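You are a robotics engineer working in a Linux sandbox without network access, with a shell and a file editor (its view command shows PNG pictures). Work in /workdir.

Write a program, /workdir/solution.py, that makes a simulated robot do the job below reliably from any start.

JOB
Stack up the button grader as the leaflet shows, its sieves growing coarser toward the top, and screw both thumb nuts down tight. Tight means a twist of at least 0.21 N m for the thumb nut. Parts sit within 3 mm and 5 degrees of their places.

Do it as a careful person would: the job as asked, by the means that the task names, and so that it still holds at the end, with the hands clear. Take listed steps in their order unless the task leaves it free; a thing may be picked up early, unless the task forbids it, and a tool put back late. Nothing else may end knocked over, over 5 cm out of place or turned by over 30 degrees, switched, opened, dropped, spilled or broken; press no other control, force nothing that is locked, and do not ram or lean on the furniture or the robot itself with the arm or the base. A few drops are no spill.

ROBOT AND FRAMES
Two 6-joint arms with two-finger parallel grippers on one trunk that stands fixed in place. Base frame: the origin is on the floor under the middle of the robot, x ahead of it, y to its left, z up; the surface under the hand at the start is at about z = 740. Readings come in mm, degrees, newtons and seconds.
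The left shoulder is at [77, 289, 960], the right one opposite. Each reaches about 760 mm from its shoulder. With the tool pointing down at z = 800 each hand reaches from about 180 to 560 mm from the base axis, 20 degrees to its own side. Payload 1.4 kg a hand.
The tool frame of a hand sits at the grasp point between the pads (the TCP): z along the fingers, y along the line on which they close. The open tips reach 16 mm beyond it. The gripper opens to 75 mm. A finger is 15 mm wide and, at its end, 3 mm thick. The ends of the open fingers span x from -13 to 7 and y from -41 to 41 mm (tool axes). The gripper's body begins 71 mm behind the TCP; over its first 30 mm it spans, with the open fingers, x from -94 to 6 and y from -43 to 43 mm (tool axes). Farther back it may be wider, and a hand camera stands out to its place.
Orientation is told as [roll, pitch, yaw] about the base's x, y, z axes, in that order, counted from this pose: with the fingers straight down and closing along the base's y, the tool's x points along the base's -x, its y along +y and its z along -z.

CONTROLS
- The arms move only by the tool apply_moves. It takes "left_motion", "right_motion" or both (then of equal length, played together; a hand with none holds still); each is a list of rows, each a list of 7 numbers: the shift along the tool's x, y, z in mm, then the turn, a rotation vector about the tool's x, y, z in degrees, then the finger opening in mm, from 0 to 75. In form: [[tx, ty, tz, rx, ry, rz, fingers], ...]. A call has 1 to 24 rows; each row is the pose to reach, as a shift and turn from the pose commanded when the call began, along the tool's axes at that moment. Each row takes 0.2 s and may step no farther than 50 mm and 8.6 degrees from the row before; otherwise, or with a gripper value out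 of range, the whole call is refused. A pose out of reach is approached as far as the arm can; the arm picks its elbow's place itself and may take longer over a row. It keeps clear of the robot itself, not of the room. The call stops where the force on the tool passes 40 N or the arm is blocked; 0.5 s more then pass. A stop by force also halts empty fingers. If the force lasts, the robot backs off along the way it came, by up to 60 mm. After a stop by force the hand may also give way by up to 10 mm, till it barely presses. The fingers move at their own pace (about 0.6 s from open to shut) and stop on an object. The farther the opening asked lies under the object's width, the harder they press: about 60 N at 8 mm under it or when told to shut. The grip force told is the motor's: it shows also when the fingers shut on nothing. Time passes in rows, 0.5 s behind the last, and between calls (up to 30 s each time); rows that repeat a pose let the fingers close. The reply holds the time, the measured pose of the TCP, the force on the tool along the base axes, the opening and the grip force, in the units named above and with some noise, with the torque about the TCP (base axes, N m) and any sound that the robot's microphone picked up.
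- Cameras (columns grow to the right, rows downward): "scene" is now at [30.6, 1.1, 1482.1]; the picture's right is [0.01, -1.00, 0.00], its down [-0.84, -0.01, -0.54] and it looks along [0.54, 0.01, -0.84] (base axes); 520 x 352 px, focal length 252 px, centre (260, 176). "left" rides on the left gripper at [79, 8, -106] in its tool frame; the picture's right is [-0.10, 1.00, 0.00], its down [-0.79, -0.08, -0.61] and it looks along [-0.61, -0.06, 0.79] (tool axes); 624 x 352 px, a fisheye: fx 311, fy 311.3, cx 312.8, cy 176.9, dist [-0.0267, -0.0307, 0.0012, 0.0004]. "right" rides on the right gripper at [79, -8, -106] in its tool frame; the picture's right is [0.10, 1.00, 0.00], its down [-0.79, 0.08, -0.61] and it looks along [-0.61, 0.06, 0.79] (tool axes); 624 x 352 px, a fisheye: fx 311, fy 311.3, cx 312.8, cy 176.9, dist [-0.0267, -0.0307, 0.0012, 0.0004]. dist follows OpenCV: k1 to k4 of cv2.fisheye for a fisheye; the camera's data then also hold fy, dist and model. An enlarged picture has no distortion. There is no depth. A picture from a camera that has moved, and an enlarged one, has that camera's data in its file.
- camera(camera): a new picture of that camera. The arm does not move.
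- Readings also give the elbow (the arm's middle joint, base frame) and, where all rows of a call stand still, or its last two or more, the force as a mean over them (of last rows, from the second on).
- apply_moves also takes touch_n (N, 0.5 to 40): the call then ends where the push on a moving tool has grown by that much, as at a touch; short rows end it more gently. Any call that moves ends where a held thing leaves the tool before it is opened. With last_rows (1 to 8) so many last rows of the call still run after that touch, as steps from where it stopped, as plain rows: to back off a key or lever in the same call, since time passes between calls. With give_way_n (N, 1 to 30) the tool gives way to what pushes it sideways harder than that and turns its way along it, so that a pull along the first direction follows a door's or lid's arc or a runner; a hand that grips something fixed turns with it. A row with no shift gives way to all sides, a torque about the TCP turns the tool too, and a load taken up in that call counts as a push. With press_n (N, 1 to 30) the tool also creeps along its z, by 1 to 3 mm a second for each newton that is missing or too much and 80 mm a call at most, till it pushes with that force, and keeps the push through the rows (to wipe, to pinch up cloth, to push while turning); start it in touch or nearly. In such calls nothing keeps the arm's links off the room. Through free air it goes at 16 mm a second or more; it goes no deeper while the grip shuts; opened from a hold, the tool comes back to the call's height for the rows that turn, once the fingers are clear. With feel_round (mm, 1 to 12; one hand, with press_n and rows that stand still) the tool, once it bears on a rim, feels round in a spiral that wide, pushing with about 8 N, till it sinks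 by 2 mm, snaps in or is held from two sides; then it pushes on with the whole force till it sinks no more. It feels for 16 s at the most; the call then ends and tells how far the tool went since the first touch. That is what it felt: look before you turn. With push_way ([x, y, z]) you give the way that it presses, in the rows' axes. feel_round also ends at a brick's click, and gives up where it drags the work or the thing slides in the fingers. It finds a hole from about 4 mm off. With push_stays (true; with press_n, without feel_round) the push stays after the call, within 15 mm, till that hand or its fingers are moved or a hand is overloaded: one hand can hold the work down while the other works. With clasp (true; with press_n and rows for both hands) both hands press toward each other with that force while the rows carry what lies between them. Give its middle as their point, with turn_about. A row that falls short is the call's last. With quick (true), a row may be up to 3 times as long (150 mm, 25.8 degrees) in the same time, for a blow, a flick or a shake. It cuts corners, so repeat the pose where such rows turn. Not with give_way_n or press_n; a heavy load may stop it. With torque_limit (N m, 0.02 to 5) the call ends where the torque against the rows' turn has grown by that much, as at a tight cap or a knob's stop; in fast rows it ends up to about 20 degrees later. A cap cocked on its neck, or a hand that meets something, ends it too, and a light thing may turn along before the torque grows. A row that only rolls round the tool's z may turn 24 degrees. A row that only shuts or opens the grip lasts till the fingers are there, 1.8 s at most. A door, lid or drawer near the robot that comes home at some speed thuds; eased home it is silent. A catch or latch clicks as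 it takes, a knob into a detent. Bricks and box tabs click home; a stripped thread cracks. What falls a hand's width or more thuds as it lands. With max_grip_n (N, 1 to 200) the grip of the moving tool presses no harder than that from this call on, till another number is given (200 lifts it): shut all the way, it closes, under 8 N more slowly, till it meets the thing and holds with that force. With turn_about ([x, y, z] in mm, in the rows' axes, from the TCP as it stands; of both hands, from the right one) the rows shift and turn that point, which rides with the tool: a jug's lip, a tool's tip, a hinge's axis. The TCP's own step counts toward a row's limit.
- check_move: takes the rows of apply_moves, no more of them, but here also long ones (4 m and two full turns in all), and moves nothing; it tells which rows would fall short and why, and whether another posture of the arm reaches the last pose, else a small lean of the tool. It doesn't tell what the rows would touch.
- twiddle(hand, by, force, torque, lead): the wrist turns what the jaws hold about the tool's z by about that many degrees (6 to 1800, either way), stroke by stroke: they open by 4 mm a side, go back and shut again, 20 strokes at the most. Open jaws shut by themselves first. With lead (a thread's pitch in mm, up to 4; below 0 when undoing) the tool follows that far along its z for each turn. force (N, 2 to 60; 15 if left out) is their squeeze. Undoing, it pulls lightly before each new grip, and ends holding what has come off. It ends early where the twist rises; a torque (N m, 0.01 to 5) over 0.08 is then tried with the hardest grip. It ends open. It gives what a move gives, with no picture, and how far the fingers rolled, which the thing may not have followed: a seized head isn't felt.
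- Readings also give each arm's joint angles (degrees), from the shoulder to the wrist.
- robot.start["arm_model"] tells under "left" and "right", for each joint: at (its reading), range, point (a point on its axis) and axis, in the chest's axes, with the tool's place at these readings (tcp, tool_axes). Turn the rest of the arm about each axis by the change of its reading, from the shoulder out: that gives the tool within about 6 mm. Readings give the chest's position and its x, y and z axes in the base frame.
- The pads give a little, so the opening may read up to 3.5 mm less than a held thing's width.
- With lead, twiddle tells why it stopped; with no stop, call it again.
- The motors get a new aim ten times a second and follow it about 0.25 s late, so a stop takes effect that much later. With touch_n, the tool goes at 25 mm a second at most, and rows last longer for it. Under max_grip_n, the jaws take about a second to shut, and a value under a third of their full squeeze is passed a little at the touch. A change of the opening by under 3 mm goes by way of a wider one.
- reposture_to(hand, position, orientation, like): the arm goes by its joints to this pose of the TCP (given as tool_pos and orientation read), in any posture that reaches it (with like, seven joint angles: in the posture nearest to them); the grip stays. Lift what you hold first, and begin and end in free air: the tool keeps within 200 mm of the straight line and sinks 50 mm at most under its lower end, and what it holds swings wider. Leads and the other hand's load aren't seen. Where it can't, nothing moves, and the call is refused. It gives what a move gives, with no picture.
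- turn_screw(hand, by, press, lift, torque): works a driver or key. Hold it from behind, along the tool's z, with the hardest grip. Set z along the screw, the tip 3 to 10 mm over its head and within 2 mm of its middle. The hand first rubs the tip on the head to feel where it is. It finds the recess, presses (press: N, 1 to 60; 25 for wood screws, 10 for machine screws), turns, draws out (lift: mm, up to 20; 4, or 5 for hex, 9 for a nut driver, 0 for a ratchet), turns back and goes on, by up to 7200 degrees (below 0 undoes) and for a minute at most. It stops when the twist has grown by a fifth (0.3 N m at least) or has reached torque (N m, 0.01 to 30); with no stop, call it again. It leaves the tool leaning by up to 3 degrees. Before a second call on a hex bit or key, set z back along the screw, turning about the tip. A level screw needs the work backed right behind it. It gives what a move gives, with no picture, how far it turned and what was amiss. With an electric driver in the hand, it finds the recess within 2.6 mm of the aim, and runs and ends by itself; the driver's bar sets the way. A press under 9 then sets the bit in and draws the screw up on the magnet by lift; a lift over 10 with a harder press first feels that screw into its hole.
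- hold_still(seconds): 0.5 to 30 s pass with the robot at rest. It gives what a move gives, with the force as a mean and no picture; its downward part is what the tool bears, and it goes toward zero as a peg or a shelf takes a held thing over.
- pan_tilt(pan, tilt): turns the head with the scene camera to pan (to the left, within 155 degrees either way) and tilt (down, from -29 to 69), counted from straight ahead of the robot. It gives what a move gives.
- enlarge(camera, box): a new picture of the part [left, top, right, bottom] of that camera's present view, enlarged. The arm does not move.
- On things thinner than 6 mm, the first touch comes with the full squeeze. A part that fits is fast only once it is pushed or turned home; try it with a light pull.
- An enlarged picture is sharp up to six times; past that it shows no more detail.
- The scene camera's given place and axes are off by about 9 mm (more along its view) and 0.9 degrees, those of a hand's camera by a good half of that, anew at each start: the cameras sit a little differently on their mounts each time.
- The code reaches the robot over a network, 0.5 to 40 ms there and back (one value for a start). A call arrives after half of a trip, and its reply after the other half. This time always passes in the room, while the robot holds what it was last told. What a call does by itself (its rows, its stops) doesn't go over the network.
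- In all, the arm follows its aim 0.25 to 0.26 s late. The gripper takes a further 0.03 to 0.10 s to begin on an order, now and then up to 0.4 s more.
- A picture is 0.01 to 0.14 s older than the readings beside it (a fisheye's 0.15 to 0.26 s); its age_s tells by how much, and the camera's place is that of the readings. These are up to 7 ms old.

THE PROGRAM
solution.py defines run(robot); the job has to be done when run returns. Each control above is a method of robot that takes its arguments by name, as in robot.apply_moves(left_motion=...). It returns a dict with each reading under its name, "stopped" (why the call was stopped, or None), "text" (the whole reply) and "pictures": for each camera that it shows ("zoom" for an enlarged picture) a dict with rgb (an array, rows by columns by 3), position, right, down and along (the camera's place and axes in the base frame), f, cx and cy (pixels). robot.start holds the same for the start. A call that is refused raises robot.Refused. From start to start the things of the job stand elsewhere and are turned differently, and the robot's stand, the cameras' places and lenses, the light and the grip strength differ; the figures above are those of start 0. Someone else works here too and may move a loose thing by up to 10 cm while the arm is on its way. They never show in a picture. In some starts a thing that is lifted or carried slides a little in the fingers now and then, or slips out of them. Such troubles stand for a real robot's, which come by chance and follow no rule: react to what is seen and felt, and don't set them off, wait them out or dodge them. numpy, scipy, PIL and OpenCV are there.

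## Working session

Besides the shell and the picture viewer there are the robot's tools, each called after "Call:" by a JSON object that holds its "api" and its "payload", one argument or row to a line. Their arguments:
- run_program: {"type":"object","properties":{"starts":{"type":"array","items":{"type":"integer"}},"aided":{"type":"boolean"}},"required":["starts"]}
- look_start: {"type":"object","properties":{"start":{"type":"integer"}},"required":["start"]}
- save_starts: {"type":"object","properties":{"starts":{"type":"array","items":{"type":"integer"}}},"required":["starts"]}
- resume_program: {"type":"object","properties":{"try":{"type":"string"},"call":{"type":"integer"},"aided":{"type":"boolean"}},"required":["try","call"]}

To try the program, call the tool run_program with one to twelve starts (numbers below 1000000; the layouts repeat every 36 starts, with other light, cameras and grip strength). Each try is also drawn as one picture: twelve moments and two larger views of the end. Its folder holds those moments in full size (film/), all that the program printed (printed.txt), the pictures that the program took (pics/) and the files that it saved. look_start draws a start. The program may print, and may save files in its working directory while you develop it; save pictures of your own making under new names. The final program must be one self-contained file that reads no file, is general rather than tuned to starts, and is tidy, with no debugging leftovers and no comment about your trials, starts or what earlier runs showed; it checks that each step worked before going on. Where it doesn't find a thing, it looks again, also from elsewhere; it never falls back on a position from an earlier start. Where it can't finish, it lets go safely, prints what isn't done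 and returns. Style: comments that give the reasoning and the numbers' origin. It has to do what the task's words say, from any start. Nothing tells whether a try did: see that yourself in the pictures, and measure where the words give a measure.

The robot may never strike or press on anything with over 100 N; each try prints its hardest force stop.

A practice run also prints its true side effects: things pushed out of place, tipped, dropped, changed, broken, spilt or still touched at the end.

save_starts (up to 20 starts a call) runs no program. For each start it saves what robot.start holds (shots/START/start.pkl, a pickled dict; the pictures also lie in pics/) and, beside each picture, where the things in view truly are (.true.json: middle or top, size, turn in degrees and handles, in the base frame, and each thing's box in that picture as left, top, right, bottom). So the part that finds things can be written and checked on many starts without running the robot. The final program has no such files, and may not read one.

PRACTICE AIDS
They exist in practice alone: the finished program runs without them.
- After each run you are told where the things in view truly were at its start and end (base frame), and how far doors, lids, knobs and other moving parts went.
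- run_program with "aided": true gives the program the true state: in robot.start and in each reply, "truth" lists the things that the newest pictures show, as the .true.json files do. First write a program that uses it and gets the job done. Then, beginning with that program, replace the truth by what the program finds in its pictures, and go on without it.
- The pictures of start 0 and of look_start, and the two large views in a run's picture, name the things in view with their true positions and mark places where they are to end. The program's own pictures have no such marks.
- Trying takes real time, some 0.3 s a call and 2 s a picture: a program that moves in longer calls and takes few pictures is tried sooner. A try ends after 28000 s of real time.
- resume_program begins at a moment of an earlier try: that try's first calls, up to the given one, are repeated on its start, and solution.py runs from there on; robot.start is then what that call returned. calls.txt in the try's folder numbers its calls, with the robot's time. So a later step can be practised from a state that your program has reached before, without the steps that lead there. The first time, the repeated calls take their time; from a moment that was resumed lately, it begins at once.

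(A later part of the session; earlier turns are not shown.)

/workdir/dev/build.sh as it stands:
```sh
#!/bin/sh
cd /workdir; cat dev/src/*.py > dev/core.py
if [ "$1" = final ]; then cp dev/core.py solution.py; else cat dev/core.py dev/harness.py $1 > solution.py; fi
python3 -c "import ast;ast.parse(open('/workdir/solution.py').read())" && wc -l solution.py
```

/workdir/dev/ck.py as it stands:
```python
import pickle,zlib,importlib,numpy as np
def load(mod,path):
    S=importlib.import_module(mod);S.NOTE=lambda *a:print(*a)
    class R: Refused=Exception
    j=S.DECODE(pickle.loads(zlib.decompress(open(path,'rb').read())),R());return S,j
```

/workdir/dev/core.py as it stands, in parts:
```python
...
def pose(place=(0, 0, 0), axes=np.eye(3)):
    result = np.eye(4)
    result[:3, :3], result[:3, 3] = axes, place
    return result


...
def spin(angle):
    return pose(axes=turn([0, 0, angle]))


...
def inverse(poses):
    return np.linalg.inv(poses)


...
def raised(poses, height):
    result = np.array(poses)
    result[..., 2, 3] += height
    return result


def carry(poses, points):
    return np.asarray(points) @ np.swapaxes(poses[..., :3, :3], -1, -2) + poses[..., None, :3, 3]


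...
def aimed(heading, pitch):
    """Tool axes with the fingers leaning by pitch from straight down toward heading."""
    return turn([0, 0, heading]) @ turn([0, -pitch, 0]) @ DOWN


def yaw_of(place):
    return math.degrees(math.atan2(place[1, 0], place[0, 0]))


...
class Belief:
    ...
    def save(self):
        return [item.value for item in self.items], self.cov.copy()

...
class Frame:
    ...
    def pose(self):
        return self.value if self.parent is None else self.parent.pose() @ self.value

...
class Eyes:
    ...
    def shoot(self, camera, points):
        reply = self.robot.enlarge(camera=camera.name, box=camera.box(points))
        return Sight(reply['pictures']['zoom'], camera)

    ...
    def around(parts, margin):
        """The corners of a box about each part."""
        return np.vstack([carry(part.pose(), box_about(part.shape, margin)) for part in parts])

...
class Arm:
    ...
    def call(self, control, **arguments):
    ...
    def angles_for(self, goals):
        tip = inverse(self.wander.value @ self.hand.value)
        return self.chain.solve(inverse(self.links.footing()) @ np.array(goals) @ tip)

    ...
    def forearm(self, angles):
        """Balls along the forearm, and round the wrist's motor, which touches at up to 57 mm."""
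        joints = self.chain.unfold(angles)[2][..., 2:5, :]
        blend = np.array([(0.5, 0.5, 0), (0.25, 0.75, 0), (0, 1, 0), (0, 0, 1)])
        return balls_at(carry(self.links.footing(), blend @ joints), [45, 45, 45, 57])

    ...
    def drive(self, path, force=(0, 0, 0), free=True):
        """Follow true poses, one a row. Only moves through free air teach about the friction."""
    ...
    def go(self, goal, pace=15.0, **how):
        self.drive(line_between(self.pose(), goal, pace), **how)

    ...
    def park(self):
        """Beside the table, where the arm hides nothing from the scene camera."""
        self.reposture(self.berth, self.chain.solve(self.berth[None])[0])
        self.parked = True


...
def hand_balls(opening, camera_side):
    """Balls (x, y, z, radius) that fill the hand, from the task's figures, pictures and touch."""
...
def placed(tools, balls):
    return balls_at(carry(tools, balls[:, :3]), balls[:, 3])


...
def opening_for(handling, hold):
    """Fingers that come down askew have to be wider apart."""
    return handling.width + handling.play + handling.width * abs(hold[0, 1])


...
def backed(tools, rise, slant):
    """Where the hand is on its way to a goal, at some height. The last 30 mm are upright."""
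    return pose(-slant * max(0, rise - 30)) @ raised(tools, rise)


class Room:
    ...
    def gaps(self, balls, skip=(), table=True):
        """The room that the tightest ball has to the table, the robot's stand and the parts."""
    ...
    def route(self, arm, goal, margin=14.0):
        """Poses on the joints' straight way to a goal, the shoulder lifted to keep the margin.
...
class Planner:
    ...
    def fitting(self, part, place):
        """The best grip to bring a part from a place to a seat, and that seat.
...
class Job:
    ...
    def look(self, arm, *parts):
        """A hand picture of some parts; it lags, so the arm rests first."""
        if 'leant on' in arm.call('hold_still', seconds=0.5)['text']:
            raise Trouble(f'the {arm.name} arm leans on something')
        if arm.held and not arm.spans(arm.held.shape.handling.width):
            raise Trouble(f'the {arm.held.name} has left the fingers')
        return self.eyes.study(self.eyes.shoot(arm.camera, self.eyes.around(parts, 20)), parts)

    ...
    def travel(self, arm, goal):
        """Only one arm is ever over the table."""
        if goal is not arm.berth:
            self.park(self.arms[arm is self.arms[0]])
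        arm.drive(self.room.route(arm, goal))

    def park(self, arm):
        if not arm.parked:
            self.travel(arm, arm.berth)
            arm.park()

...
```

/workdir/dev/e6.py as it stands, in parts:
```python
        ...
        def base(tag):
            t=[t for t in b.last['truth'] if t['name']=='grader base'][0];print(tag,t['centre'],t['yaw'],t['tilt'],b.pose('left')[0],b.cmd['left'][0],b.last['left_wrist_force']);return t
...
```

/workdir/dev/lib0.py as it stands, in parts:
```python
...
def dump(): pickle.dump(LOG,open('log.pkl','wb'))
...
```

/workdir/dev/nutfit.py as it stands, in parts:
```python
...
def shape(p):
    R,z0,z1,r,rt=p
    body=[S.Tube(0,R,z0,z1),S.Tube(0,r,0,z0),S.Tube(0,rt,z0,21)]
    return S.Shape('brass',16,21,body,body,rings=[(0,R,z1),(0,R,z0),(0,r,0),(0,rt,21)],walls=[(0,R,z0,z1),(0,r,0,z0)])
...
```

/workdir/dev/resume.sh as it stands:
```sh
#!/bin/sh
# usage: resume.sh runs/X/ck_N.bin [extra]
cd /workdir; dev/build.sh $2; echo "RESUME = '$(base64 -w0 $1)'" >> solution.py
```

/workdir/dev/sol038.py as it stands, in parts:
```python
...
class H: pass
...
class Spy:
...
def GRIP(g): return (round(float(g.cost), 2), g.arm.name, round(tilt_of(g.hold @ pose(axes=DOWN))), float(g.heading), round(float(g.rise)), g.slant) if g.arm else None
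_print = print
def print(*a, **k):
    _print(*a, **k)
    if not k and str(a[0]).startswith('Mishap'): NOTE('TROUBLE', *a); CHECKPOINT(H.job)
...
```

```bash
cd /workdir/dev; export OMP_NUM_THREADS=1 OPENBLAS_NUM_THREADS=1; cat > t_stop224.py <<'E'
import sys, pickle, numpy as np
from ck import load
S,j=load('sol038','/workdir/runs/038_start224/ck_318.bin')
np.set_printoptions(precision=1,suppress=True,linewidth=200)
arm=j.arms[0]; bar=j.stack[6]
for p in j.parts: print(p.name,p.pose()[:3,3],round(S.yaw_of(p.pose())),p.known)
print('rods',S.carry(j.base.pose(),[[67,0,175],[-67,0,175]]))
grip,seat=j.planner.fitting(bar,bar.pose()); print(S.GRIP(grip))
place=bar.pose(); turned=grip.heading-S.yaw_of(place); turned=180*round(turned/180)
goal=place@S.spin(turned)@grip.hold
arm.opening=S.opening_for(bar.shape.handling,grip.hold)
top=S.backed(goal,grip.rise,grip.slant)
way=j.room.route(arm,top)
ang=arm.angles_for(way)
balls=S.hand_balls(arm.opening,1)
for w,a in zip(way,ang):
    hb=S.placed(w[None],balls); fb=arm.forearm(a[None])
    print(w[:3,3],a,'hand',j.room.gaps(hb),'fore',[round(float(j.room.gaps(fb[:,k:k+1])[0])) for k in range(4)], fb[0,3,:3], fb[0,2,:3])
start,log=pickle.load(open('/workdir/runs/038_start224/log.pkl','rb'))
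n=0
for name,k,r in log:
    if isinstance(r,str): continue
    n+=1
    if n in (319,320): print(np.array(k['left_motion'])); print(r['text'])
E
python3 t_stop224.py
```

```text
base [517.9 108.  740.2] -17 True
catch pan [518.2 108.  754.2] -8 True
pink sieve [518.  108.2 778.3] -24 True
teal sieve [518.8 108.6 802.2] -17 True
orange sieve [518.9 108.7 826.2] -17 True
purple sieve [518.7 107.5 850.2] 32 True
lid [518.5 107.7 874.2] -24 True
clamp bar [365.7  94.2 740. ] -79 True
collar [611.3 -12.9 740. ] 0 True
collar [472.8 -22.4 740. ] 0 True
thumb nut [297.2 171.6 740. ] 0 True
thumb nut [265.6 -12.1 740. ] 0 True
rods [[582.3  88.4 915.1]
 [454.  127.2 915.3]]
(0.89, 'left', 20, -79.33805646843602, 60, array([ 0., -0., -0.]))
[226.5 470.8 991.1] [-43.9   2.8  99.8  78.1  89.6  -4.4] hand [146.2] fore [231, 255, 446, 360] [ 286.8  528.8 1157.3] [ 257.6  502.1 1231.3]
[236.6 467.1 986.4] [-41.8   3.5 100.1  76.7  89.2  -5.5] hand [143.2] fore [229, 253, 442, 356] [ 297.9  522.1 1153.2] [ 267.3  496.2 1226.9]
[246.6 463.  981.7] [-39.6   4.1 100.5  75.3  88.8  -6.7] hand [140.4] fore [228, 251, 438, 352] [ 308.8  514.9 1149.1] [ 276.8  489.8 1222.5]
[256.5 458.2 976.9] [-37.4   4.8 100.8  73.9  88.4  -7.9] hand [138.] fore [226, 249, 433, 348] [ 319.4  507.1 1145. ] [ 286.   482.9 1218.1]
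[266.2 452.9 972.1] [-35.2   5.4 101.2  72.5  87.9  -9.1] hand [135.8] fore [225, 248, 429, 344] [ 329.7  498.8 1140.8] [ 295.   475.5 1213.6]
[275.8 447.1 967.3] [-33.1   6.1 101.5  71.1  87.5 -10.2] hand [134.1] fore [224, 427, 424, 340] [ 339.6  490.  1136.6] [ 303.7  467.7 1209.1]
[285.2 440.7 962.5] [-30.9   6.7 101.9  69.7  87.1 -11.4] hand [132.] fore [222, 424, 420, 335] [ 349.3  480.6 1132.3] [ 312.1  459.4 1204.5]
[294.4 433.8 957.6] [-28.7   7.4 102.2  68.3  86.7 -12.6] hand [130.3] fore [221, 420, 415, 331] [ 358.5  470.8 1128.1] [ 320.1  450.7 1199.9]
[303.3 426.4 952.7] [-26.5   8.  102.6  67.   86.3 -13.7] hand [129.] fore [220, 417, 410, 327] [ 367.4  460.4 1123.8] [ 327.8  441.5 1195.3]
[311.9 418.4 947.9] [-24.4   8.7 102.9  65.6  85.8 -14.9] hand [133.] fore [220, 413, 406, 322] [ 375.8  449.6 1119.4] [ 335.1  432.  1190.7]
[320.3 409.9 942.9] [-22.2   9.3 103.3  64.2  85.4 -16.1] hand [185.1] fore [219, 410, 401, 318] [ 383.8  438.4 1115.1] [ 342.  422. 1186.]
[328.2 401.  938. ] [-20.   10.  103.6  62.8  85.  -17.3] hand [180.1] fore [218, 406, 396, 314] [ 391.3  426.7 1110.7] [ 348.5  411.8 1181.3]
[335.9 391.6 933.1] [-17.8  10.6 104.   61.4  84.6 -18.4] hand [175.1] fore [218, 402, 392, 309] [ 398.3  414.7 1106.3] [ 354.5  401.1 1176.5]
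[343.1 381.7 928.1] [-15.7  11.3 104.3  60.   84.2 -19.6] hand [170.1] fore [217, 399, 387, 305] [ 404.9  402.2 1101.8] [ 360.   390.2 1171.8]
[349.9 371.4 923.2] [-13.5  11.9 104.7  58.6  83.7 -20.8] hand [165.1] fore [408, 395, 382, 300] [ 410.8  389.4 1097.4] [ 365.1  378.9 1167. ]
[356.3 360.7 918.2] [-11.3  12.6 105.   57.2  83.3 -21.9] hand [160.1] fore [405, 391, 377, 296] [ 416.2  376.3 1092.9] [ 369.7  367.4 1162.2]
[362.2 349.5 913.2] [ -9.1  13.2 105.4  55.8  82.9 -23.1] hand [155.1] fore [402, 387, 372, 291] [ 421.1  362.9 1088.4] [ 373.8  355.7 1157.3]
[367.6 338.  908.2] [ -7.   13.9 105.7  54.4  82.5 -24.3] hand [150.1] fore [400, 383, 367, 287] [ 425.4  349.3 1083.9] [ 377.3  343.7 1152.5]
[372.6 326.2 903.2] [ -4.8  14.5 106.1  53.   82.  -25.4] hand [145.1] fore [397, 380, 363, 282] [ 429.   335.4 1079.3] [ 380.3  331.5 1147.6]
[377.  314.  898.3] [ -2.6  15.2 106.4  51.6  81.6 -26.6] hand [140.1] fore [394, 376, 358, 278] [ 432.1  321.2 1074.8] [ 382.8  319.2 1142.7]
[380.9 301.5 893.3] [ -0.4  15.8 106.8  50.2  81.2 -27.8] hand [135.2] fore [391, 372, 353, 273] [ 434.6  306.9 1070.2] [ 384.8  306.7 1137.7]
[384.2 288.7 888.3] [  1.7  16.5 107.1  48.8  80.8 -29. ] hand [130.2] fore [388, 368, 348, 269] [ 436.4  292.5 1065.6] [ 386.1  294.1 1132.8]
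[386.9 275.7 883.3] [  3.9  17.1 107.5  47.4  80.4 -30.1] hand [125.2] fore [385, 364, 343, 264] [ 437.6  277.9 1061. ] [ 386.9  281.4 1127.8]
[389.  262.4 878.3] [  6.1  17.8 107.8  46.   79.9 -31.3] hand [120.3] fore [382, 360, 338, 259] [ 438.1  263.2 1056.3] [ 387.2  268.7 1122.8]
[390.6 249.  873.3] [  8.3  18.4 108.2  44.6  79.5 -32.5] hand [115.4] fore [380, 356, 333, 255] [ 438.   248.5 1051.7] [ 386.9  255.9 1117.8]
[391.5 235.4 868.3] [ 10.4  19.1 108.5  43.2  79.1 -33.6] hand [110.5] fore [377, 352, 328, 250] [ 437.2  233.8 1047. ] [ 386.   243.1 1112.8]
[391.8 221.6 863.3] [ 12.6  19.7 108.9  41.8  78.7 -34.8] hand [73.3] fore [374, 348, 323, 245] [ 435.8  219.  1042.4] [ 384.5  230.3 1107.8]
[391.5 207.8 858.4] [ 14.8  20.4 109.2  40.4  78.3 -36. ] hand [48.6] fore [371, 344, 318, 241] [ 433.7  204.3 1037.7] [ 382.4  217.6 1102.8]
[390.5 193.8 853.4] [ 17.   21.  109.6  39.   77.8 -37.2] hand [36.6] fore [368, 340, 313, 236] [ 431.   189.7 1033. ] [ 379.8  205.  1097.7]
[388.8 179.9 848.5] [ 19.1  21.7 109.9  37.6  77.4 -38.3] hand [27.4] fore [364, 336, 308, 231] [ 427.6  175.1 1028.3] [ 376.7  192.5 1092.7]
[386.5 165.9 843.6] [ 21.3  22.3 110.3  36.2  77.  -39.5] hand [19.4] fore [361, 332, 303, 227] [ 423.6  160.7 1023.6] [ 372.9  180.1 1087.6]
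[383.6 151.9 838.7] [ 23.5  23.  110.6  34.8  76.6 -40.7] hand [18.] fore [358, 328, 298, 222] [ 419.   146.4 1018.9] [ 368.7  167.9 1082.5]
[380.  138.  833.8] [ 25.7  23.6 111.   33.4  76.1 -41.8] hand [21.] fore [355, 324, 292, 217] [ 413.7  132.4 1014.2] [ 363.8  155.9 1077.5]
[375.7 124.2 828.9] [ 27.8  24.3 111.3  32.   75.7 -43. ] hand [26.4] fore [352, 320, 287, 212] [ 407.8  118.5 1009.5] [ 358.5  144.  1072.4]
[370.8 110.5 824.1] [ 30.   24.9 111.7  30.7  75.3 -44.2] hand [34.4] fore [349, 316, 282, 208] [ 401.3  104.9 1004.8] [ 352.6  132.5 1067.3]
[367.7 103.  821.4] [ 31.2  25.3 111.9  29.9  75.1 -44.8] hand [36.9] fore [347, 313, 280, 49] [ 397.4   97.6 1002.2] [ 349.1  126.3 1064.6]
[365.9  98.6 819.9] [ 31.9  25.5 112.   29.4  74.9 -45.2] hand [38.9] fore [346, 312, 278, 50] [ 395.1   93.3 1000.7] [ 347.   122.6 1062.9]
[365.2  96.9 819.3] [ 32.2  25.6 112.   29.3  74.9 -45.3] hand [39.8] fore [346, 311, 277, 50] [ 394.2   91.6 1000.1] [ 346.2  121.1 1062.3]
[365.2  96.9 819.3] [ 32.2  25.6 112.   29.3  74.9 -45.3] hand [39.8] fore [346, 311, 277, 50] [ 394.2   91.6 1000.1] [ 346.2  121.1 1062.3]
[[   2.7    0.5   -4.3   -0.2   -0.9   -0.3   46. ]
 [  -8.9  -11.8    7.3    0.2   -1.     3.8   46. ]
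 [ -13.7  -21.6   12.2    0.6   -1.5    7.1   46. ]
 [ -18.2  -31.8   17.1    1.    -1.9   10.5   46. ]
 [ -22.1  -42.4   22.1    1.5   -2.3   13.8   46. ]
 [ -25.6  -53.2   27.     1.9   -2.7   17.2   46. ]
 [ -28.5  -64.4   32.     2.3   -3.1   20.6   46. ]
 [ -30.9  -75.7   37.     2.8   -3.5   23.9   46. ]
 [ -32.8  -87.4   42.     3.3   -3.9   27.3   46. ]
 [ -34.1  -99.2   47.     3.7   -4.2   30.7   46. ]
 [ -34.9 -111.2   52.1    4.2   -4.6   34.    46. ]
 [ -35.  -123.4   57.1    4.7   -5.    37.4   46. ]
 [ -34.6 -135.7   62.2    5.2   -5.4   40.8   46. ]
 [ -33.6 -148.1   67.2    5.8   -5.7   44.1   46. ]
 [ -31.9 -160.5   72.2    6.3   -6.1   47.5   46. ]
 [ -29.7 -173.    77.3    6.8   -6.4   50.9   46. ]
 [ -26.8 -185.4   82.3    7.4   -6.8   54.2   46. ]
 [ -23.3 -197.9   87.4    8.    -7.1   57.6   46. ]
 [ -19.2 -210.3   92.4    8.6   -7.5   61.    46. ]
 [ -14.5 -222.6   97.5    9.2   -7.8   64.3   46. ]
 [  -9.1 -234.7  102.5    9.8   -8.1   67.7   46. ]
 [  -3.1 -246.7  107.5   10.4   -8.5   71.1   46. ]
 [   3.5 -258.5  112.5   11.    -8.8   74.4   46. ]
 [  10.6 -270.2  117.4   11.7   -9.1   77.8   46. ]]
t: 478.2
left_tool_pos: [396.6, 259.4, 877.4]
left_orientation: [-2.5, -13.6, -37.1]
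left_wrist_force: [-2.8, 0.5, 1.9]
left_moment: [0.08, 0.09, 0.07]
left_width: 46.2
left_grip_force: 0.1
left_joint angles: [6.2, 17.0, 0.0, 107.8, 44.8, 80.9, -30.4]
left_elbow: [156.5, 290.6, 1210.3]
right_tool_pos: [230.9, -469.8, 989.0]
right_orientation: [0.3, 0.1, -39.6]
right_wrist_force: [1.0, -0.3, -0.3]
right_moment: [-0.02, -0.02, 0.03]
right_width: 18.1
right_grip_force: 0.0
right_joint angles: [-44.2, 2.9, 0.0, 99.6, 77.6, 89.7, -4.6]
right_elbow: [82.9, -321.3, 1223.4]
left joints allow a turn about the tool's z of: [90.0, -160.0]
chest position: [-0.2, 0.1, 960.3]
chest axes: [[1.0, 0.0, 0.0], [0.0, 1.0, 0.0], [0.0, 0.0, 1.0]]
head pan, tilt: [0.0, 60.0]
[[  -8.1   -9.6    7.6    0.7   -0.4    3.3   46. ]
 [ -15.7  -19.7   15.     1.4   -0.9    6.7   46. ]
 [ -23.   -30.3   22.4    2.    -1.4   10.    46. ]
 [ -29.8  -41.4   29.7    2.8   -1.8   13.4   46. ]
 [ -36.2  -53.    36.8    3.5   -2.3   16.7   46. ]
 [ -42.1  -65.    43.9    4.2   -2.8   20.1   46. ]
 [ -47.5  -77.4   50.8    5.    -3.3   23.4   46. ]
 [ -52.4  -90.3   57.6    5.7   -3.8   26.7   46. ]
 [ -56.7 -103.4   64.2    6.5   -4.3   30.    46. ]
 [ -60.5 -117.    70.7    7.3   -4.9   33.3   46. ]
 [ -63.7 -130.8   77.1    8.1   -5.4   36.7   46. ]
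 [ -65.1 -138.6   80.5    8.5   -5.7   38.5   46. ]
 [ -66.  -143.1   82.4    8.8   -5.9   39.5   46. ]
 [ -66.3 -145.    83.2    8.9   -6.    40.    46. ]
 [ -66.3 -145.    83.2    8.9   -6.    40.    46. ]]
t: 480.4
left_tool_pos: [395.2, 163.4, 845.4]
left_orientation: [-0.8, -17.5, -60.4]
left_wrist_force: [0.8, 0.7, 0.8]
left_moment: [0.0, 0.0, 0.0]
left_width: 46.2
left_grip_force: 0.0
left_joint angles: [21.1, 21.5, 0.0, 109.8, 35.5, 78.4, -38.1]
left_elbow: [170.6, 259.3, 1204.5]
right_tool_pos: [231.1, -469.6, 988.9]
right_orientation: [0.4, 0.1, -39.5]
right_wrist_force: [0.2, -0.2, 0.5]
right_moment: [0.04, 0.0, -0.03]
right_width: 18.1
right_grip_force: 0.1
right_joint angles: [-44.1, 2.9, 0.0, 99.6, 77.6, 89.6, -4.6]
right_elbow: [82.9, -321.3, 1223.4]
left joints allow a turn about the tool's z of: [80.0, -160.0]
chest position: [-0.2, 0.1, 960.3]
chest axes: [[1.0, 0.0, 0.0], [0.0, 1.0, 0.0], [0.0, 0.0, 1.0]]
head pan, tilt: [0.0, 60.0]
stops so far: 1, the hardest at 40 N
stopped in row 9 (left hand): the force on the tool passed its limit at 40 N (the readings are from after the stop); the commanded pose is now the measured one
```

```bash
cd /workdir/dev; cat > x_224.py <<'E'


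def run(robot):
    robot = Spy(robot); j = Job(robot)
    try:
        arm = j.arms[0]; bar = j.stack[6]
        grip, seat = j.planner.fitting(bar, bar.pose())
        place = bar.pose(); turned = 180 * round((grip.heading - yaw_of(place)) / 180)
        top = backed(place @ spin(turned) @ grip.hold, grip.rise, grip.slant)
        arm.opening = opening_for(bar.shape.handling, grip.hold)
        for slow in (0, 1, 0):
            way = j.room.route(arm, top)
            try:
                if slow:
                    arm.drive(way[:27])
                    for k in range(27, 36):
                        arm.drive(way[k:k + 1]); r = arm.call('hold_still', seconds=0.5)
                        _print(k, r['left_tool_pos'], r['left_wrist_force'], r['left_moment'], [t['centre'] for t in r.get('truth') or [] if t['name'] == 'grader base'])
                        if k in (30, 31, 32): j.eyes.shoot(j.scene, j.eyes.around([j.base], 60))
                else: arm.drive(way)
                _print('through', slow)
            except Trouble as t: _print(slow, t, arm.reply['left_tool_pos'])
            j.park(arm)
    except Exception: _print(traceback.format_exc()[-800:])
E
cd /workdir; dev/resume.sh runs/038_start224/ck_318.bin dev/x_224.py
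```

```text
2565 solution.py
```

Call:
{"api": "resume_program", "payload": {
  "try": "038_start224",
  "call": 318,
  "aided": true
}}

```text
start 224: the program ran to its end; ended at 544 s after 36 calls; force stops 0; side effects: none; picture: runs/039_start224/film.png
truly, at the start (base frame, mm): grader base middle [526.0, 106.0, 828.0], turned -17.0 degrees; catch pan middle [337.0, -100.0, 755.0], turned 90.0 degrees; pink sieve middle [615.0, 283.0, 755.0], turned 27.0 degrees; teal sieve middle [473.0, -160.0, 755.0], turned -106.0 degrees; orange sieve middle [308.0, 266.0, 755.0], turned 88.0 degrees; purple sieve middle [623.0, -126.0, 755.0], turned 101.0 degrees; grader lid middle [450.0, 258.0, 757.0], turned -174.0 degrees; clamp bar middle [374.0, 92.0, 746.0], turned -79.0 degrees; collar middle [481.0, -24.0, 745.0], turned 135.0 degrees; collar middle [619.0, -14.0, 745.0], turned -40.0 degrees; thumb nut middle [274.0, -14.0, 750.0], turned -106.0 degrees; thumb nut middle [305.0, 169.0, 750.0], turned 4.0 degrees; teal box left front ear middle [354.0, -271.0, 741.0], turned to -0.0 degrees (shut 90.0, open 0.0); teal box left side middle [443.0, -271.0, 741.0], turned to 0.0 degrees (shut 90.0, open 0.0); blue t-shirt middle [399.0, 510.0, 762.0], its own corners (two of the hem, then the upper outer ends) [[373.0, 526.0, 741.0], [416.0, 478.0, 776.0], [413.0, 430.0, 773.0], [363.0, 611.0, 746.0]], the middle of its top edge [502.0, 448.0, 744.0], 25% lying open; teal box inner wall middle [305.0, -400.0, 741.0], turned to -0.0 degrees (shut 90.0, open 0.0)
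truly, at the end (base frame, mm): grader base middle [488.0, 112.0, 828.0], turned 16.0 degrees; catch pan middle [488.0, 111.0, 770.0], turned 168.0 degrees; pink sieve middle [488.0, 110.0, 794.0], turned 24.0 degrees; teal sieve middle [488.0, 109.0, 818.0], turned -72.0 degrees; orange sieve middle [488.0, 109.0, 842.0], turned 165.0 degrees; purple sieve middle [488.0, 108.0, 866.0], turned 166.0 degrees; grader lid middle [488.0, 108.0, 892.0], turned -138.0 degrees; clamp bar middle [374.0, 92.0, 746.0], turned -79.0 degrees; collar middle [481.0, -24.0, 745.0], turned 135.0 degrees; collar middle [619.0, -14.0, 745.0], turned -40.0 degrees; thumb nut middle [274.0, -14.0, 750.0], turned -106.0 degrees; thumb nut middle [305.0, 169.0, 750.0], turned 4.0 degrees; teal box inner wall middle [305.0, -400.0, 741.0], turned to -0.0 degrees (shut 90.0, open 0.0); teal box wall top middle [331.0, -400.0, 741.0], turned to -0.0 degrees (shut 90.0, open 0.0); teal box right front ear middle [354.0, -529.0, 741.0], turned to -0.0 degrees (shut 90.0, open 0.0); blue t-shirt middle [399.0, 510.0, 762.0], its own corners (two of the hem, then the upper outer ends) [[373.0, 526.0, 741.0], [416.0, 478.0, 776.0], [413.0, 430.0, 773.0], [363.0, 611.0, 746.0]], the middle of its top edge [502.0, 448.0, 744.0], 25% lying open
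truly, parts that move: teal box left front ear turns from 90 (shut) to 0 (open) degrees: -0 at the start, -0 to -0 on the way, -0 at the end; teal box left side turns from 90 (shut) to 0 (open) degrees: 0 at the start, 0 to 0 on the way, 0 at the end; teal box inner wall turns from 90 (shut) to 0 (open) degrees: -0 at the start, -0 to -0 on the way, -0 at the end; teal box wall top turns from 90 (shut) to 0 (open) degrees: -0 at the start, -0 to -0 on the way, -0 at the end; teal box right front ear turns from 90 (shut) to 0 (open) degrees: -0 at the start, -0 to -0 on the way, -0 at the end; teal box front wall turns from 90 (shut) to 0 (open) degrees: -0 at the start, -0 to -0 on the way, -0 at the end; teal box left back ear turns from 90 (shut) to 0 (open) degrees: 0 at the start, 0 to 0 on the way, 0 at the end; teal box left lid wing turns from 90 (shut) to 0 (open) degrees: 0 at the start, 0 to 0 on the way, 0 at the end
through 0
27 [398.8, 202.1, 857.7] [-0.1, 0.4, 2.1] [0.02, 0.02, 0.03] [[513.0, 92.0, 828.0]]
28 [396.9, 187.8, 853.9] [-0.3, 0.3, 1.0] [0.06, 0.04, 0.05] [[513.0, 92.0, 828.0]]
29 [396.6, 173.2, 848.4] [0.1, 0.3, 1.9] [0.03, 0.07, 0.07] [[513.0, 92.0, 828.0]]
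30 [393.8, 159.4, 844.4] [-0.6, 0.1, 1.9] [0.06, 0.02, 0.06] [[513.0, 92.0, 828.0]]
31 [392.7, 146.2, 840.0] [-0.8, 2.1, 3.9] [-0.24, -0.07, 0.12] [[513.0, 92.0, 828.0]]
32 [396.7, 142.7, 839.8] [1.3, 6.5, 3.8] [-0.61, 0.11, 0.37] [[513.0, 92.0, 828.0]]
33 [405.7, 128.4, 837.1] [6.5, 6.4, 3.9] [-0.73, 0.33, 0.45] [[513.0, 89.0, 829.0]]
34 [399.8, 115.9, 833.0] [5.6, 6.7, 2.5] [-0.52, 0.53, 0.44] [[497.0, 107.0, 828.0]]
35 [396.8, 109.3, 829.8] [6.6, 8.0, 6.5] [-1.01, 0.06, 0.37] [[489.0, 114.0, 828.0]]
through 1
through 0
```

```bash
cd /workdir; ls runs/039_start224/pics | tail -12; ls runs/039_start224/film; cat dev/src/10_geometry.py | sed -n 130,328p
```

```text
359_zoom.json
359_zoom.png
376_zoom.json
376_zoom.png
379_zoom.json
379_zoom.png
382_zoom.json
382_zoom.png
00_0s.png
01_24s.png
02_53s.png
03_80s.png
04_115s.png
05_152s.png
06_183s.png
07_228s.png
08_285s.png
09_356s.png
10_443s.png
11_544s.png
        low = (self.bottom + skin - points[:, 2]) / rise
        high = (self.top - skin - points[:, 2]) / rise
        enter = np.maximum(np.minimum(low, high), first)
        leave = np.minimum(np.maximum(low, high), last)
        flat, along = points[:, :2] - [self.x, 0], rays[:, :2]
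        nearest = np.clip(-(flat * along).sum(1) / ((along ** 2).sum(1) + 1e-12), enter, leave)
        near, *ends = (length(flat + t[:, None] * along) for t in (nearest, enter, leave))
        return ((enter <= leave) & (near < self.radius - skin)
                & (np.maximum(*ends) > self.bore + skin))

    def distance(self, points):
        radius = np.hypot(points[..., 0] - self.x, points[..., 1])
        side = np.maximum(radius - self.radius, self.bore - radius if self.bore else -np.inf)
        end = np.maximum(points[..., 2] - self.top, self.bottom - points[..., 2])
        return np.where((side > 0) & (end > 0), np.hypot(side, end), np.maximum(side, end))


class Hull:
    """The convex solid around some corners."""

    def __init__(self, corners):
        planes = np.unique(ConvexHull(corners).equations.round(6), axis=0)
        self.normals, self.offsets = planes[:, :3].T, planes[:, 3]

    def pierced(self, points, rays, first, last, skin):
        slope = rays @ self.normals
        slope[abs(slope) < 1e-9] = 1e-9
        crossing = -(points @ self.normals + self.offsets + skin) / slope
        return (np.where(slope < 0, crossing, first).max(1).clip(first)
                <= np.where(slope > 0, crossing, last).min(1).clip(None, last))

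    def distance(self, points):
        """Exact for a box, whose faces meet at right angles."""
        over = points @ self.normals + self.offsets
        return length(over.clip(0)) + over.max(-1).clip(None, 0)


class Posed:
    """A solid in another pose."""

    def __init__(self, solid, place):
        self.solid, self.back = solid, inverse(place)

    def pierced(self, points, rays, *limits):
        return self.solid.pierced(carry(self.back, points), rays @ self.back[:3, :3].T, *limits)

    def distance(self, points):
        return self.solid.distance(carry(self.back, points))


def block(xs, ys, zs):
    return Hull(list(itertools.product(xs, ys, zs)))


def rectangle(x, y, z):
    corners = [(x, y, z), (-x, y, z), (-x, -y, z), (x, -y, z)]
    return list(zip(corners, corners[1:] + corners[:1]))


def pierced(solids, points, rays, first, last, skin):
    return np.any([solid.pierced(points, rays, first, last, skin) for solid in solids], axis=0)


class Shape:
    """What a thing looks like and where it is solid, z counted from its underside.

    Its edges are rings (x, radius, z), the two flanks of upright walls (x, radius, bottom, top)
    and straight lines. Only the solids in `painted` show its colour: bare metal flanks mirror
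    the table. A shape that is not round is the same only after the turns listed in `faces`.
    """

    def __init__(self, colour, radius, height, solids, painted, rings=(), walls=(), lines=(),
                 handling=None, faces=()):
        self.colour, self.radius, self.height, self.handling = colour, radius, height, handling
        self.solids, self.painted, self.faces = solids, painted, faces
        self.rings, self.walls, self.lines = rings, walls, lines
        self.upright, self.lie = self, np.eye(4)

    def edges(self, eye, spacing):
        """Points along the edges as seen from eye, and the edges' directions there."""
        points, ways, lines = [], [], list(self.lines)
        for x, radius, z in self.rings:
            a = np.linspace(0, 2 * np.pi, int(2 * np.pi * radius / spacing) + 3, endpoint=False)
            points.append(np.c_[x + radius * np.cos(a), radius * np.sin(a), z + 0 * a])
            ways.append(np.c_[-np.sin(a), np.cos(a), 0 * a])
        for x, radius, bottom, top in self.walls:
            toward = math.atan2(eye[1], eye[0] - x)
            spread = math.acos(min(1.0, radius / math.hypot(eye[0] - x, eye[1])))
            for a in (toward - spread, toward + spread):
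                foot = x + radius * math.cos(a), radius * math.sin(a)
                lines.append(((*foot, bottom), (*foot, top)))
        for start, end in np.array(lines, float):
            count = int(length(end - start) / spacing) + 1
            points.append(start + (np.arange(count)[:, None] + 0.5) / count * (end - start))
            ways.append(np.tile(unit(end - start), (count, 1)))
        return np.vstack(points), np.vstack(ways)


class Fallen(Shape):
    """A round shape that lies tipped by `tilt`, its top toward -x. One turn up makes it `upper`."""

    def __init__(self, upper, tilt):
        upright, axes = upper.upright, turn([0, -tilt, 0])
        ends = [axes[2] @ [side * r, 0, z] for _, r, z in upright.rings for side in (1, -1)]
        x, _, z = axes[:, 2] * upright.handling.height
        lie, height = pose([-x, 0, -min(ends)], axes), max(z - min(ends), 8)
        # The fingertips, which reach 16 mm beyond the TCP, have to stay clear of the table.
        handling = upright.handling._replace(height=height,
                                             depth=max(upright.handling.depth, 20 - height))
        super().__init__(upright.colour, upright.radius + 2, np.ptp(ends),
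                         [Posed(solid, lie) for solid in upright.solids],
                         [Posed(solid, lie) for solid in upright.painted],
                         handling=handling, faces=(0,) if tilt < 180 else ())
        self.upright, self.upper, self.lie = upright, upper, lie

    def edges(self, eye, spacing):
        points, ways = self.upright.edges(carry(inverse(self.lie), [eye])[0], spacing)
        return carry(self.lie, points), ways @ self.lie[:3, :3].T


# --------------------------------------------------------------------------------- the parts
# All sizes are measured from close pictures of the parts, to about 0.1 mm.

ROD_X, ROD_TOP = 67.0, 175.0
THREAD, CATCH = 1.25, 6.4   # the rods' pitch, and how far above its collar a nut's thread takes


# How a part is taken: beside its axis by `aside`, with the spot of the pads that lies `depth`
# beyond the TCP at `height`; it is `width` thick there and the fingers come down `play` wider.
# It weighs `weight`, and meets its seat (a bore's rim or a rod's tip) `entry` above its place.
Handling = namedtuple('Handling', 'aside height depth width play squeeze weight entry')


def tray(colour, bare=False):
    """A sieve or the pan: a wall on a spigot that enters the bore below with 0.5 mm of play."""
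    return Shape(colour, 50, 31,
                 [Tube(46.5, 50, 7, 30.2), Tube(47.5, 50, 7, 31), Tube(0, 46, 0, 7)],
                 [Tube(0, 50, 30.99, 31)] if bare else [Tube(0, 50, 7, 31), Tube(0, 46, 0, 7)],
                 rings=[(0, 50, 31), (0, 47.5, 31), (0, 46.5, 30), (0, 50, 7), (0, 46, 0)],
                 walls=[(0, 50, 7, 31)], handling=Handling(48, 22, 8, 3.5, 14, 40, 0.6, 7))


PLATE = block((-84.9, 84.9), (-57.4, 57.4), (2, 12.8))
RODS = [Tube(0, 4, 0, ROD_TOP, x) for x in (ROD_X, -ROD_X)]
BASE = Shape('green', 102, ROD_TOP, [PLATE, Tube(46.75, 51.8, 12.8, 20.6), *RODS], [PLATE],
             rings=[(0, 52, 14), (0, 51.8, 20.6), (0, 46.75, 20.6), (ROD_X, 3.3, ROD_TOP),
                    (-ROD_X, 3.3, ROD_TOP)],
             walls=[(x, 3.78, 14, 172) for x in (ROD_X, -ROD_X)],
             lines=rectangle(84.9, 57.4, 12.8) + rectangle(84.9, 57.4, 2),
             handling=Handling(0, 98, 4, 8, 24, 30, 0, 0))      # only ever dragged, by a rod
LID = Shape('white', 50, 35, [Tube(0, 50, 7, 10), Tube(0, 46, 0, 7), Tube(0, 8, 0, 34)],
            [Tube(0, 50, 7, 10)], rings=[(0, 50, 10), (0, 50, 7), (0, 46, 0)],
            walls=[(0, 8, 10, 33)],
            handling=Handling(0, 25, 7, 16, 20, 40, 0.6, 7))
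KNOB = LID.handling._replace(height=32, depth=11, play=14)      # what shows of it above the bar
BAR = Shape('grey', 85, 12, [block((-83, 83), (-16, 16), (0, 12))],
            [block((-83, 83), (-16, 16), (11.9, 12))],
            rings=[(0, 10, 12), (ROD_X, 5.4, 12), (-ROD_X, 5.4, 12)],
            lines=rectangle(83, 16, 12) + rectangle(83, 16, 0)
            + [((x, y, 0), (x, y, 12)) for x in (83, -83) for y in (16, -16)],
            handling=Handling(0, 7.5, 12, 32, 14, 50, 1.2, 31), faces=(0, 180))
COLLAR = Shape('dark', 11, 10, [Tube(4.5, 11, 1, 9), Tube(5.3, 11, 0, 10)],
               [Tube(0, 11, 0.2, 9.8)],
               rings=[(0, 11, 9.8), (0, 11, 0.2), (0, 5.3, 10), (0, 5.3, 0)],
               walls=[(0, 11, 0, 10)],
               handling=Handling(0, 7, 12, 22, 14, 25, 0.05, 19))
NUT_BODY = [Tube(0, 15.5, 9.4, 19.1), Tube(0, 13, 9.4, 21), Tube(0, 9.7, 0, 9.4)]
NUT = Shape('brass', 16, 21, NUT_BODY, NUT_BODY,
            rings=[(0, 13, 21), (0, 15.5, 19.1), (0, 15.5, 9.4), (0, 9.7, 0), (0, 4.8, 0)],
            walls=[(0, 15.5, 9.4, 19.1), (0, 9.7, 0, 9.4)],
            handling=Handling(0, 14.5, 8, 31, 14, 30, 0.4, 3))
# A small part that falls may stay on its rim; a nut also on its cap, or on both rim and hub.
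NUT_ON_RIM = Fallen(NUT, 90)
FALLEN = {COLLAR: [Fallen(COLLAR, 90)], NUT: [NUT_ON_RIM, Fallen(NUT_ON_RIM, 180), Fallen(NUT, 58)]}

# The leaflet's order, each part with the height at which its underside is set down. The
# sieves' labels read 11 (pink), 14 (teal), 17 (orange) and 20 mm (purple): coarser to the top.
STACK = [('catch pan', tray('grey', bare=True), 14), ('pink sieve', tray('pink'), 38),
         ('teal sieve', tray('teal'), 62), ('orange sieve', tray('orange'), 86),
         ('purple sieve', tray('purple'), 110), ('lid', LID, 134), ('clamp bar', BAR, 144.5),
         ('collar', COLLAR, 156.5), ('collar', COLLAR, 156.5),
         ('thumb nut', NUT, 166.5 + CATCH), ('thumb nut', NUT, 166.5 + CATCH)]


def gripper(width):
    """The fingers at an opening, in tool axes, from corners triangulated in hand pictures."""
    solids, lines = [], []
    for side in (1, -1):
        def corners(*points):
            return [(x, side * (width / 2 + y), z) for x, y, z in points]
        edge = corners((5.9, 0, 15.9), (5.9, 2.7, 15.9), (5.9, 7.6, -11.5), (6, 16.1, -31.6),
                       (6.8, 24.5, -53.6))
        tip = corners((-2.3, 0, 13), (-2.3, 2.5, 13))
        waist = corners((5.9, 0, -11.5), (-18, 0, -11.5), (-18, 5, -11.5)) + edge[2:3]
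        root = corners((7, 25, -66), (4, 3, -66), (-53, 0, -66), (-53, 15, -66))
        solids += [Hull(edge[:2] + tip + waist), Hull(edge[3:] + waist + root)]
        lines += zip(edge, edge[1:])
    carriage = block((-94, 10), (-70, 70), (-101, -62))
    return Shape('dark', 70, 0, solids + [carriage], solids, lines=lines)
```

```bash
cd /workdir; python3 -c "
from PIL import Image
ims=[Image.open(f'runs/039_start224/pics/{n}_zoom.png') for n in (376,379,382)]
W=sum(i.width for i in ims); m=Image.new('RGB',(W,ims[0].height))
x=0
for i in ims: m.paste(i,(x,0)); x+=i.width
m.save('/tmp/m.png'); print(m.size)"; ls snaps | head -30
```

```text
(1560, 352)
023_start1.pkl
023_start2.pkl
023_start7.pkl
027_start39.pkl
027_start40.pkl
027_start41.pkl
027_start42.pkl
027_start43.pkl
027_start44.pkl
027_start45.pkl
027_start47.pkl
027_start49.pkl
027_start51.pkl
027_start52.pkl
027_start55.pkl
c_027_start39.pkl
c_027_start40.pkl
c_027_start41.pkl
c_027_start42.pkl
c_027_start43.pkl
c_027_start44.pkl
c_027_start45.pkl
c_027_start47.pkl
c_027_start49.pkl
c_027_start51.pkl
c_027_start52.pkl
c_027_start55.pkl
c_028_start40.pkl
c_028_start45.pkl
c_028_start55.pkl
```

View /tmp/m.png

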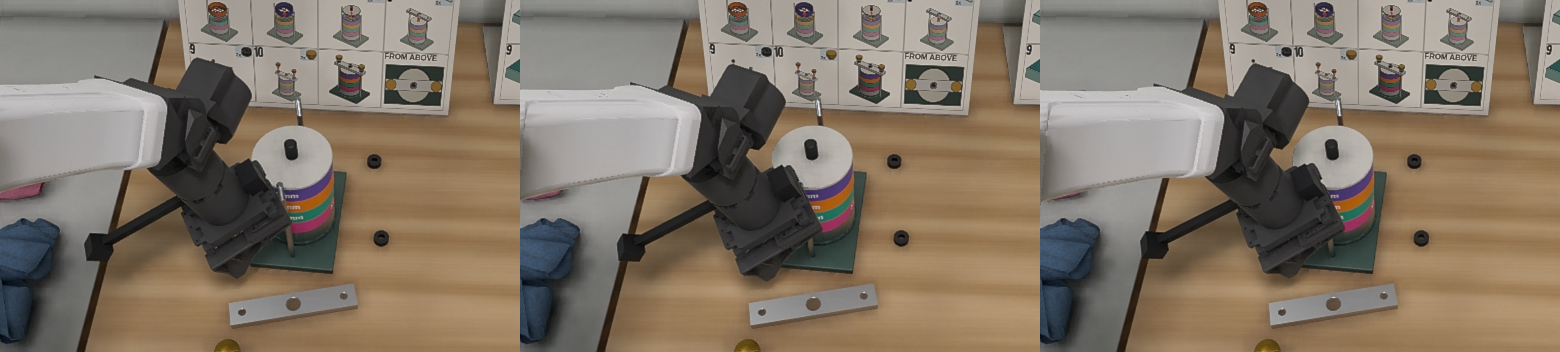

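```bash
cd /workdir/dev; export OMP_NUM_THREADS=1 OPENBLAS_NUM_THREADS=1; cat > t_stop224b.py <<'E'
import sys, pickle, numpy as np
from ck import load
S,j=load('sol038','/workdir/runs/038_start224/ck_318.bin')
np.set_printoptions(precision=1,suppress=True,linewidth=200)
arm=j.arms[0]
start,log=pickle.load(open('/workdir/runs/039_start224/log.pkl','rb'))
off=j.base.pose()[:3,3]-np.array([526,106,740]); print(off)
class R:
    pass
base=None
for name,k,r in log:
    if isinstance(r,str): continue
    for t in r.get('truth') or []:
        if t['name']=='grader base': base=t
    if 'left_tool_pos' not in r: continue
    arm.robot=R(); setattr(arm.robot,name,lambda **k:r); arm.call(name)
    if base is None: continue
    P=S.pose([*(np.array(base['centre'][:2])+off[:2]),740])@S.spin(base['yaw'])
    rod=S.carry(P,[[-67,0,175],[-67,0,135]])
    loc=S.carry(S.inverse(arm.pose()),rod)
    print(name,arm.pose()[:3,3],base['centre'],base['yaw'],base['tilt'],'rod top',loc[0],'lower',loc[1],r['left_wrist_force'],r['left_moment'],r['left_width'])
E
python3 t_stop224b.py; cat x_body.py | head -60
```

```text
def _run(robot):
    j = Job(robot)
    for a in j.arms: a.park()
    arm = j.arms[1]; out = []
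    home = pose([330, -200, 900], aimed(10, 20)); arm.reposture(home, arm.chain.solve(home[None])[0])
    rng = np.random.default_rng(0); n = 0
    while n < 700:
        p = [rng.uniform(235, 400), rng.uniform(-420, 200), rng.choice([745, 760, 800, 850])]
        g = pose(p, aimed(rng.uniform(-100, 120), rng.choice(PITCHES)))
        q = arm.chain.solve(g[None])
        if not arm.chain.strain(q)[0] < 2.5: continue
        n += 1
        q0 = arm.chain.solve(home[None])[0]
        up = arm.chain.solve(raised(g, 100)[None])[0]
        if not np.isfinite(up).all(): up = q[0]
        path = np.r_[arm.chain.forward(np.linspace(q0, up, 4)[1:])[0], g[None]]
        rows = np.c_[gap(np.eye(4), inverse(arm.command) @ path), [40] * 4]
        try: t = robot.r.check_move(right_motion=rows.tolist())['text']
        except robot.Refused as e: t = 'REFUSED ' + str(e)
        out.append((g, q[0], t))
    pickle.dump(out, open('body.pkl', 'wb'))Traceback (most recent call last):
  File "/workdir/dev/t_stop224b.py", line 6, in <module>
    start,log=pickle.load(open('/workdir/runs/039_start224/log.pkl','rb'))
                          ~~~~^^^^^^^^^^^^^^^^^^^^^^^^^^^^^^^^^^^^^^^^^^^
FileNotFoundError: [Errno 2] No such file or directory: '/workdir/runs/039_start224/log.pkl'
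```

```bash
cd /workdir/dev; cat > x_224.py <<'E'


def run(robot):
    robot = Spy(robot); j = Job(robot)
    try:
        arm = j.arms[0]
        def tip():
            b = [t for t in H.truth if t['name'] == 'grader base'][0]
            P = pose([*(np.array(b['centre'][:2]) + [-8.1, 2]), 740.2]) @ spin(b['yaw'])
            return carry(P, [[-67, 0, 175]])[0], b
        def goal(x, y, z):
            axes = aimed(-17, 10)
            return pose(tip()[0] - axes @ [x, y, z], axes)
        arm.opening = 46
        j.eyes.shoot(j.scene, j.eyes.around([j.base], 60))
        j.travel(arm, goal(-85, 0, -20))
        j.look(arm, j.base)
        _print('belief rod', carry(j.base.pose(), [[-67, 0, 175]])[0], tip()[0])
        for x, y in ((-85, 0), (-85, 30), (-85, 42), (-85, 52), (-70, 42), (-70, 52), (-70, 25), (-85, -42), (-70, -42), (-85, -25), (-102, 0), (-102, 35), (-70, 62)):
            arm.go(goal(x, y, -30))
            out = []
            for z in (-46, -54, -62, -70, -78):
                try: arm.go(goal(x, y, z), 4, free=False)
                except Trouble as t: out.append('STOP')
                r = arm.call('hold_still', seconds=0.5)
                loc = carry(inverse(arm.pose()), [tip()[0]])[0]
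                out.append(f"{loc.round().astype(int)} {r['left_wrist_force'][2]:.0f}")
                if loc[2] - z > 5: break
            _print((x, y), ' | '.join(out[-3:]), tip()[1]['centre'][:2], tip()[1]['yaw'])
            arm.go(raised(arm.pose(), 40), free=False)
            j.eyes.shoot(j.scene, j.eyes.around([j.base], 60))
        j.park(arm)
    except Exception: _print(traceback.format_exc()[-800:])
    pickle.dump((robot.start, H.log), open('log.pkl', 'wb'))
E
cd /workdir; dev/resume.sh runs/038_start224/ck_318.bin dev/x_224.py
```

```text
2575 solution.py
```

Call:
{"api": "resume_program", "payload": {
  "try": "038_start224",
  "call": 318,
  "aided": true
}}

```text
start 224: the program ran to its end; ended at 636 s after 141 calls; force stops 0; side effects: none; picture: runs/040_start224/film.png
truly, at the start (base frame, mm): grader base middle [526.0, 106.0, 828.0], turned -17.0 degrees; catch pan middle [337.0, -100.0, 755.0], turned 90.0 degrees; pink sieve middle [615.0, 283.0, 755.0], turned 27.0 degrees; teal sieve middle [473.0, -160.0, 755.0], turned -106.0 degrees; orange sieve middle [308.0, 266.0, 755.0], turned 88.0 degrees; purple sieve middle [623.0, -126.0, 755.0], turned 101.0 degrees; grader lid middle [450.0, 258.0, 757.0], turned -174.0 degrees; clamp bar middle [374.0, 92.0, 746.0], turned -79.0 degrees; collar middle [481.0, -24.0, 745.0], turned 135.0 degrees; collar middle [619.0, -14.0, 745.0], turned -40.0 degrees; thumb nut middle [274.0, -14.0, 750.0], turned -106.0 degrees; thumb nut middle [305.0, 169.0, 750.0], turned 4.0 degrees; teal box left front ear middle [354.0, -271.0, 741.0], turned to -0.0 degrees (shut 90.0, open 0.0); teal box left side middle [443.0, -271.0, 741.0], turned to 0.0 degrees (shut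 90.0, open 0.0); blue t-shirt middle [399.0, 510.0, 762.0], its own corners (two of the hem, then the upper outer ends) [[373.0, 526.0, 741.0], [416.0, 478.0, 776.0], [413.0, 430.0, 773.0], [363.0, 611.0, 746.0]], the middle of its top edge [502.0, 448.0, 744.0], 25% lying open; teal box inner wall middle [305.0, -400.0, 741.0], turned to -0.0 degrees (shut 90.0, open 0.0)
truly, at the end (base frame, mm): grader base middle [526.0, 106.0, 828.0], turned -17.0 degrees; catch pan middle [526.0, 107.0, 770.0], turned 133.0 degrees; pink sieve middle [526.0, 106.0, 794.0], turned -14.0 degrees; teal sieve middle [527.0, 107.0, 818.0], turned -113.0 degrees; orange sieve middle [527.0, 107.0, 842.0], turned 125.0 degrees; purple sieve middle [527.0, 107.0, 866.0], turned 125.0 degrees; grader lid middle [527.0, 107.0, 892.0], turned 170.0 degrees; clamp bar middle [374.0, 92.0, 746.0], turned -79.0 degrees; collar middle [481.0, -24.0, 745.0], turned 135.0 degrees; collar middle [619.0, -14.0, 745.0], turned -40.0 degrees; thumb nut middle [274.0, -14.0, 750.0], turned -106.0 degrees; thumb nut middle [305.0, 169.0, 750.0], turned 4.0 degrees; teal box inner wall middle [305.0, -400.0, 741.0], turned to -0.0 degrees (shut 90.0, open 0.0); teal box wall top middle [331.0, -400.0, 741.0], turned to -0.0 degrees (shut 90.0, open 0.0); teal box right front ear middle [354.0, -529.0, 741.0], turned to -0.0 degrees (shut 90.0, open 0.0); blue t-shirt middle [399.0, 510.0, 762.0], its own corners (two of the hem, then the upper outer ends) [[373.0, 526.0, 741.0], [416.0, 478.0, 776.0], [413.0, 430.0, 773.0], [363.0, 611.0, 746.0]], the middle of its top edge [502.0, 448.0, 744.0], 25% lying open
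truly, parts that move: teal box left front ear turns from 90 (shut) to 0 (open) degrees: -0 at the start, -0 to -0 on the way, -0 at the end; teal box left side turns from 90 (shut) to 0 (open) degrees: 0 at the start, 0 to 0 on the way, 0 at the end; teal box inner wall turns from 90 (shut) to 0 (open) degrees: -0 at the start, -0 to -0 on the way, -0 at the end; teal box wall top turns from 90 (shut) to 0 (open) degrees: -0 at the start, -0 to -0 on the way, -0 at the end; teal box right front ear turns from 90 (shut) to 0 (open) degrees: -0 at the start, -0 to -0 on the way, -0 at the end; teal box front wall turns from 90 (shut) to 0 (open) degrees: -0 at the start, -0 to -0 on the way, -0 at the end
belief rod [453.94 127.11 915.26] [453.83 127.59 915.2 ]
(-85, 0) [-85   0 -53] 1 | [-86   0 -63] 1 | [-85   0 -64] 7 [526.0, 106.0] -17.0
(-85, 30) [-85  30 -45] 2 | [-85  31 -49] 4 | [-85  31 -50] 8 [526.0, 106.0] -17.0
(-85, 42) [-85  42 -46] 1 | [-85  42 -49] 6 | [-85  42 -50] 9 [526.0, 106.0] -17.0
(-85, 52) [-84  53 -60] 3 | [-85  52 -70] 1 | [-85  52 -77] 2 [526.0, 106.0] -17.0
(-70, 42) [-69  41 -42] 5 | [-69  41 -43] 8 [526.0, 106.0] -17.0
(-70, 52) [-69  52 -61] 3 | [-70  52 -70] 1 | [-70  52 -78] 1 [526.0, 106.0] -17.0
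(-70, 25) [-70  25 -44] 3 | [-70  25 -44] 7 [526.0, 106.0] -17.0
(-85, -42) [-85 -42 -45] 1 | [-85 -42 -49] 7 | [-85 -42 -49] 10 [526.0, 106.0] -17.0
(-70, -42) [-70 -42 -43] 5 | [-70 -42 -44] 10 [526.0, 106.0] -17.0
(-85, -25) [-86 -25 -46] 2 | [-86 -25 -50] 5 | [-86 -25 -50] 8 [526.0, 106.0] -17.0
(-102, 0) [-103    0  -63] 1 | [-104    0  -71] 1 | [-101    0  -79] 1 [526.0, 106.0] -17.0
(-102, 35) [-103   35  -63] 2 | [-103   35  -70] 2 | [-104   35  -78] 0 [526.0, 106.0] -17.0
(-70, 62) [-73  62 -64] 1 | [-72  63 -72] 1 | [-72  62 -80] 2 [526.0, 106.0] -17.0
```

```bash
cd /workdir/dev; python3 - <<'E'
s=open('x_224.py').read()
s=s.replace("aimed(-17, 10)","aimed(-17, 0)")
a=s.index("        for x, y in (("); b=s.index("                try: arm.go")
s=s[:a]+'''        for x, y, z0 in ((-93, 30, -40), (-58, 25, -20), (-58, 42, -20), (-46, 25, -15), (-46, 34, -15), (-46, 43, -15), (-34, 25, -5), (-34, 34, -5), (-34, 43, -10), (-24, 25, 5), (-24, 36, 0), (-70, 47, -30), (-70, 15, -30), (-46, 15, -20), (-46, 0, -40), (-70, 0, -40)):
            arm.go(goal(x, y, 25))
            arm.go(goal(x, y, z0), 8)
            out = []
            for z in range(z0 - 8, -80, -8):
'''+s[b:]
s=s.replace("out[-3:]","out[-2:]").replace("raised(arm.pose(), 40)","raised(arm.pose(), 25 - loc[2])")
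open('x_224.py','w').write(s)
E
cd /workdir; dev/resume.sh runs/038_start224/ck_318.bin dev/x_224.py
```

```text
2576 solution.py
```

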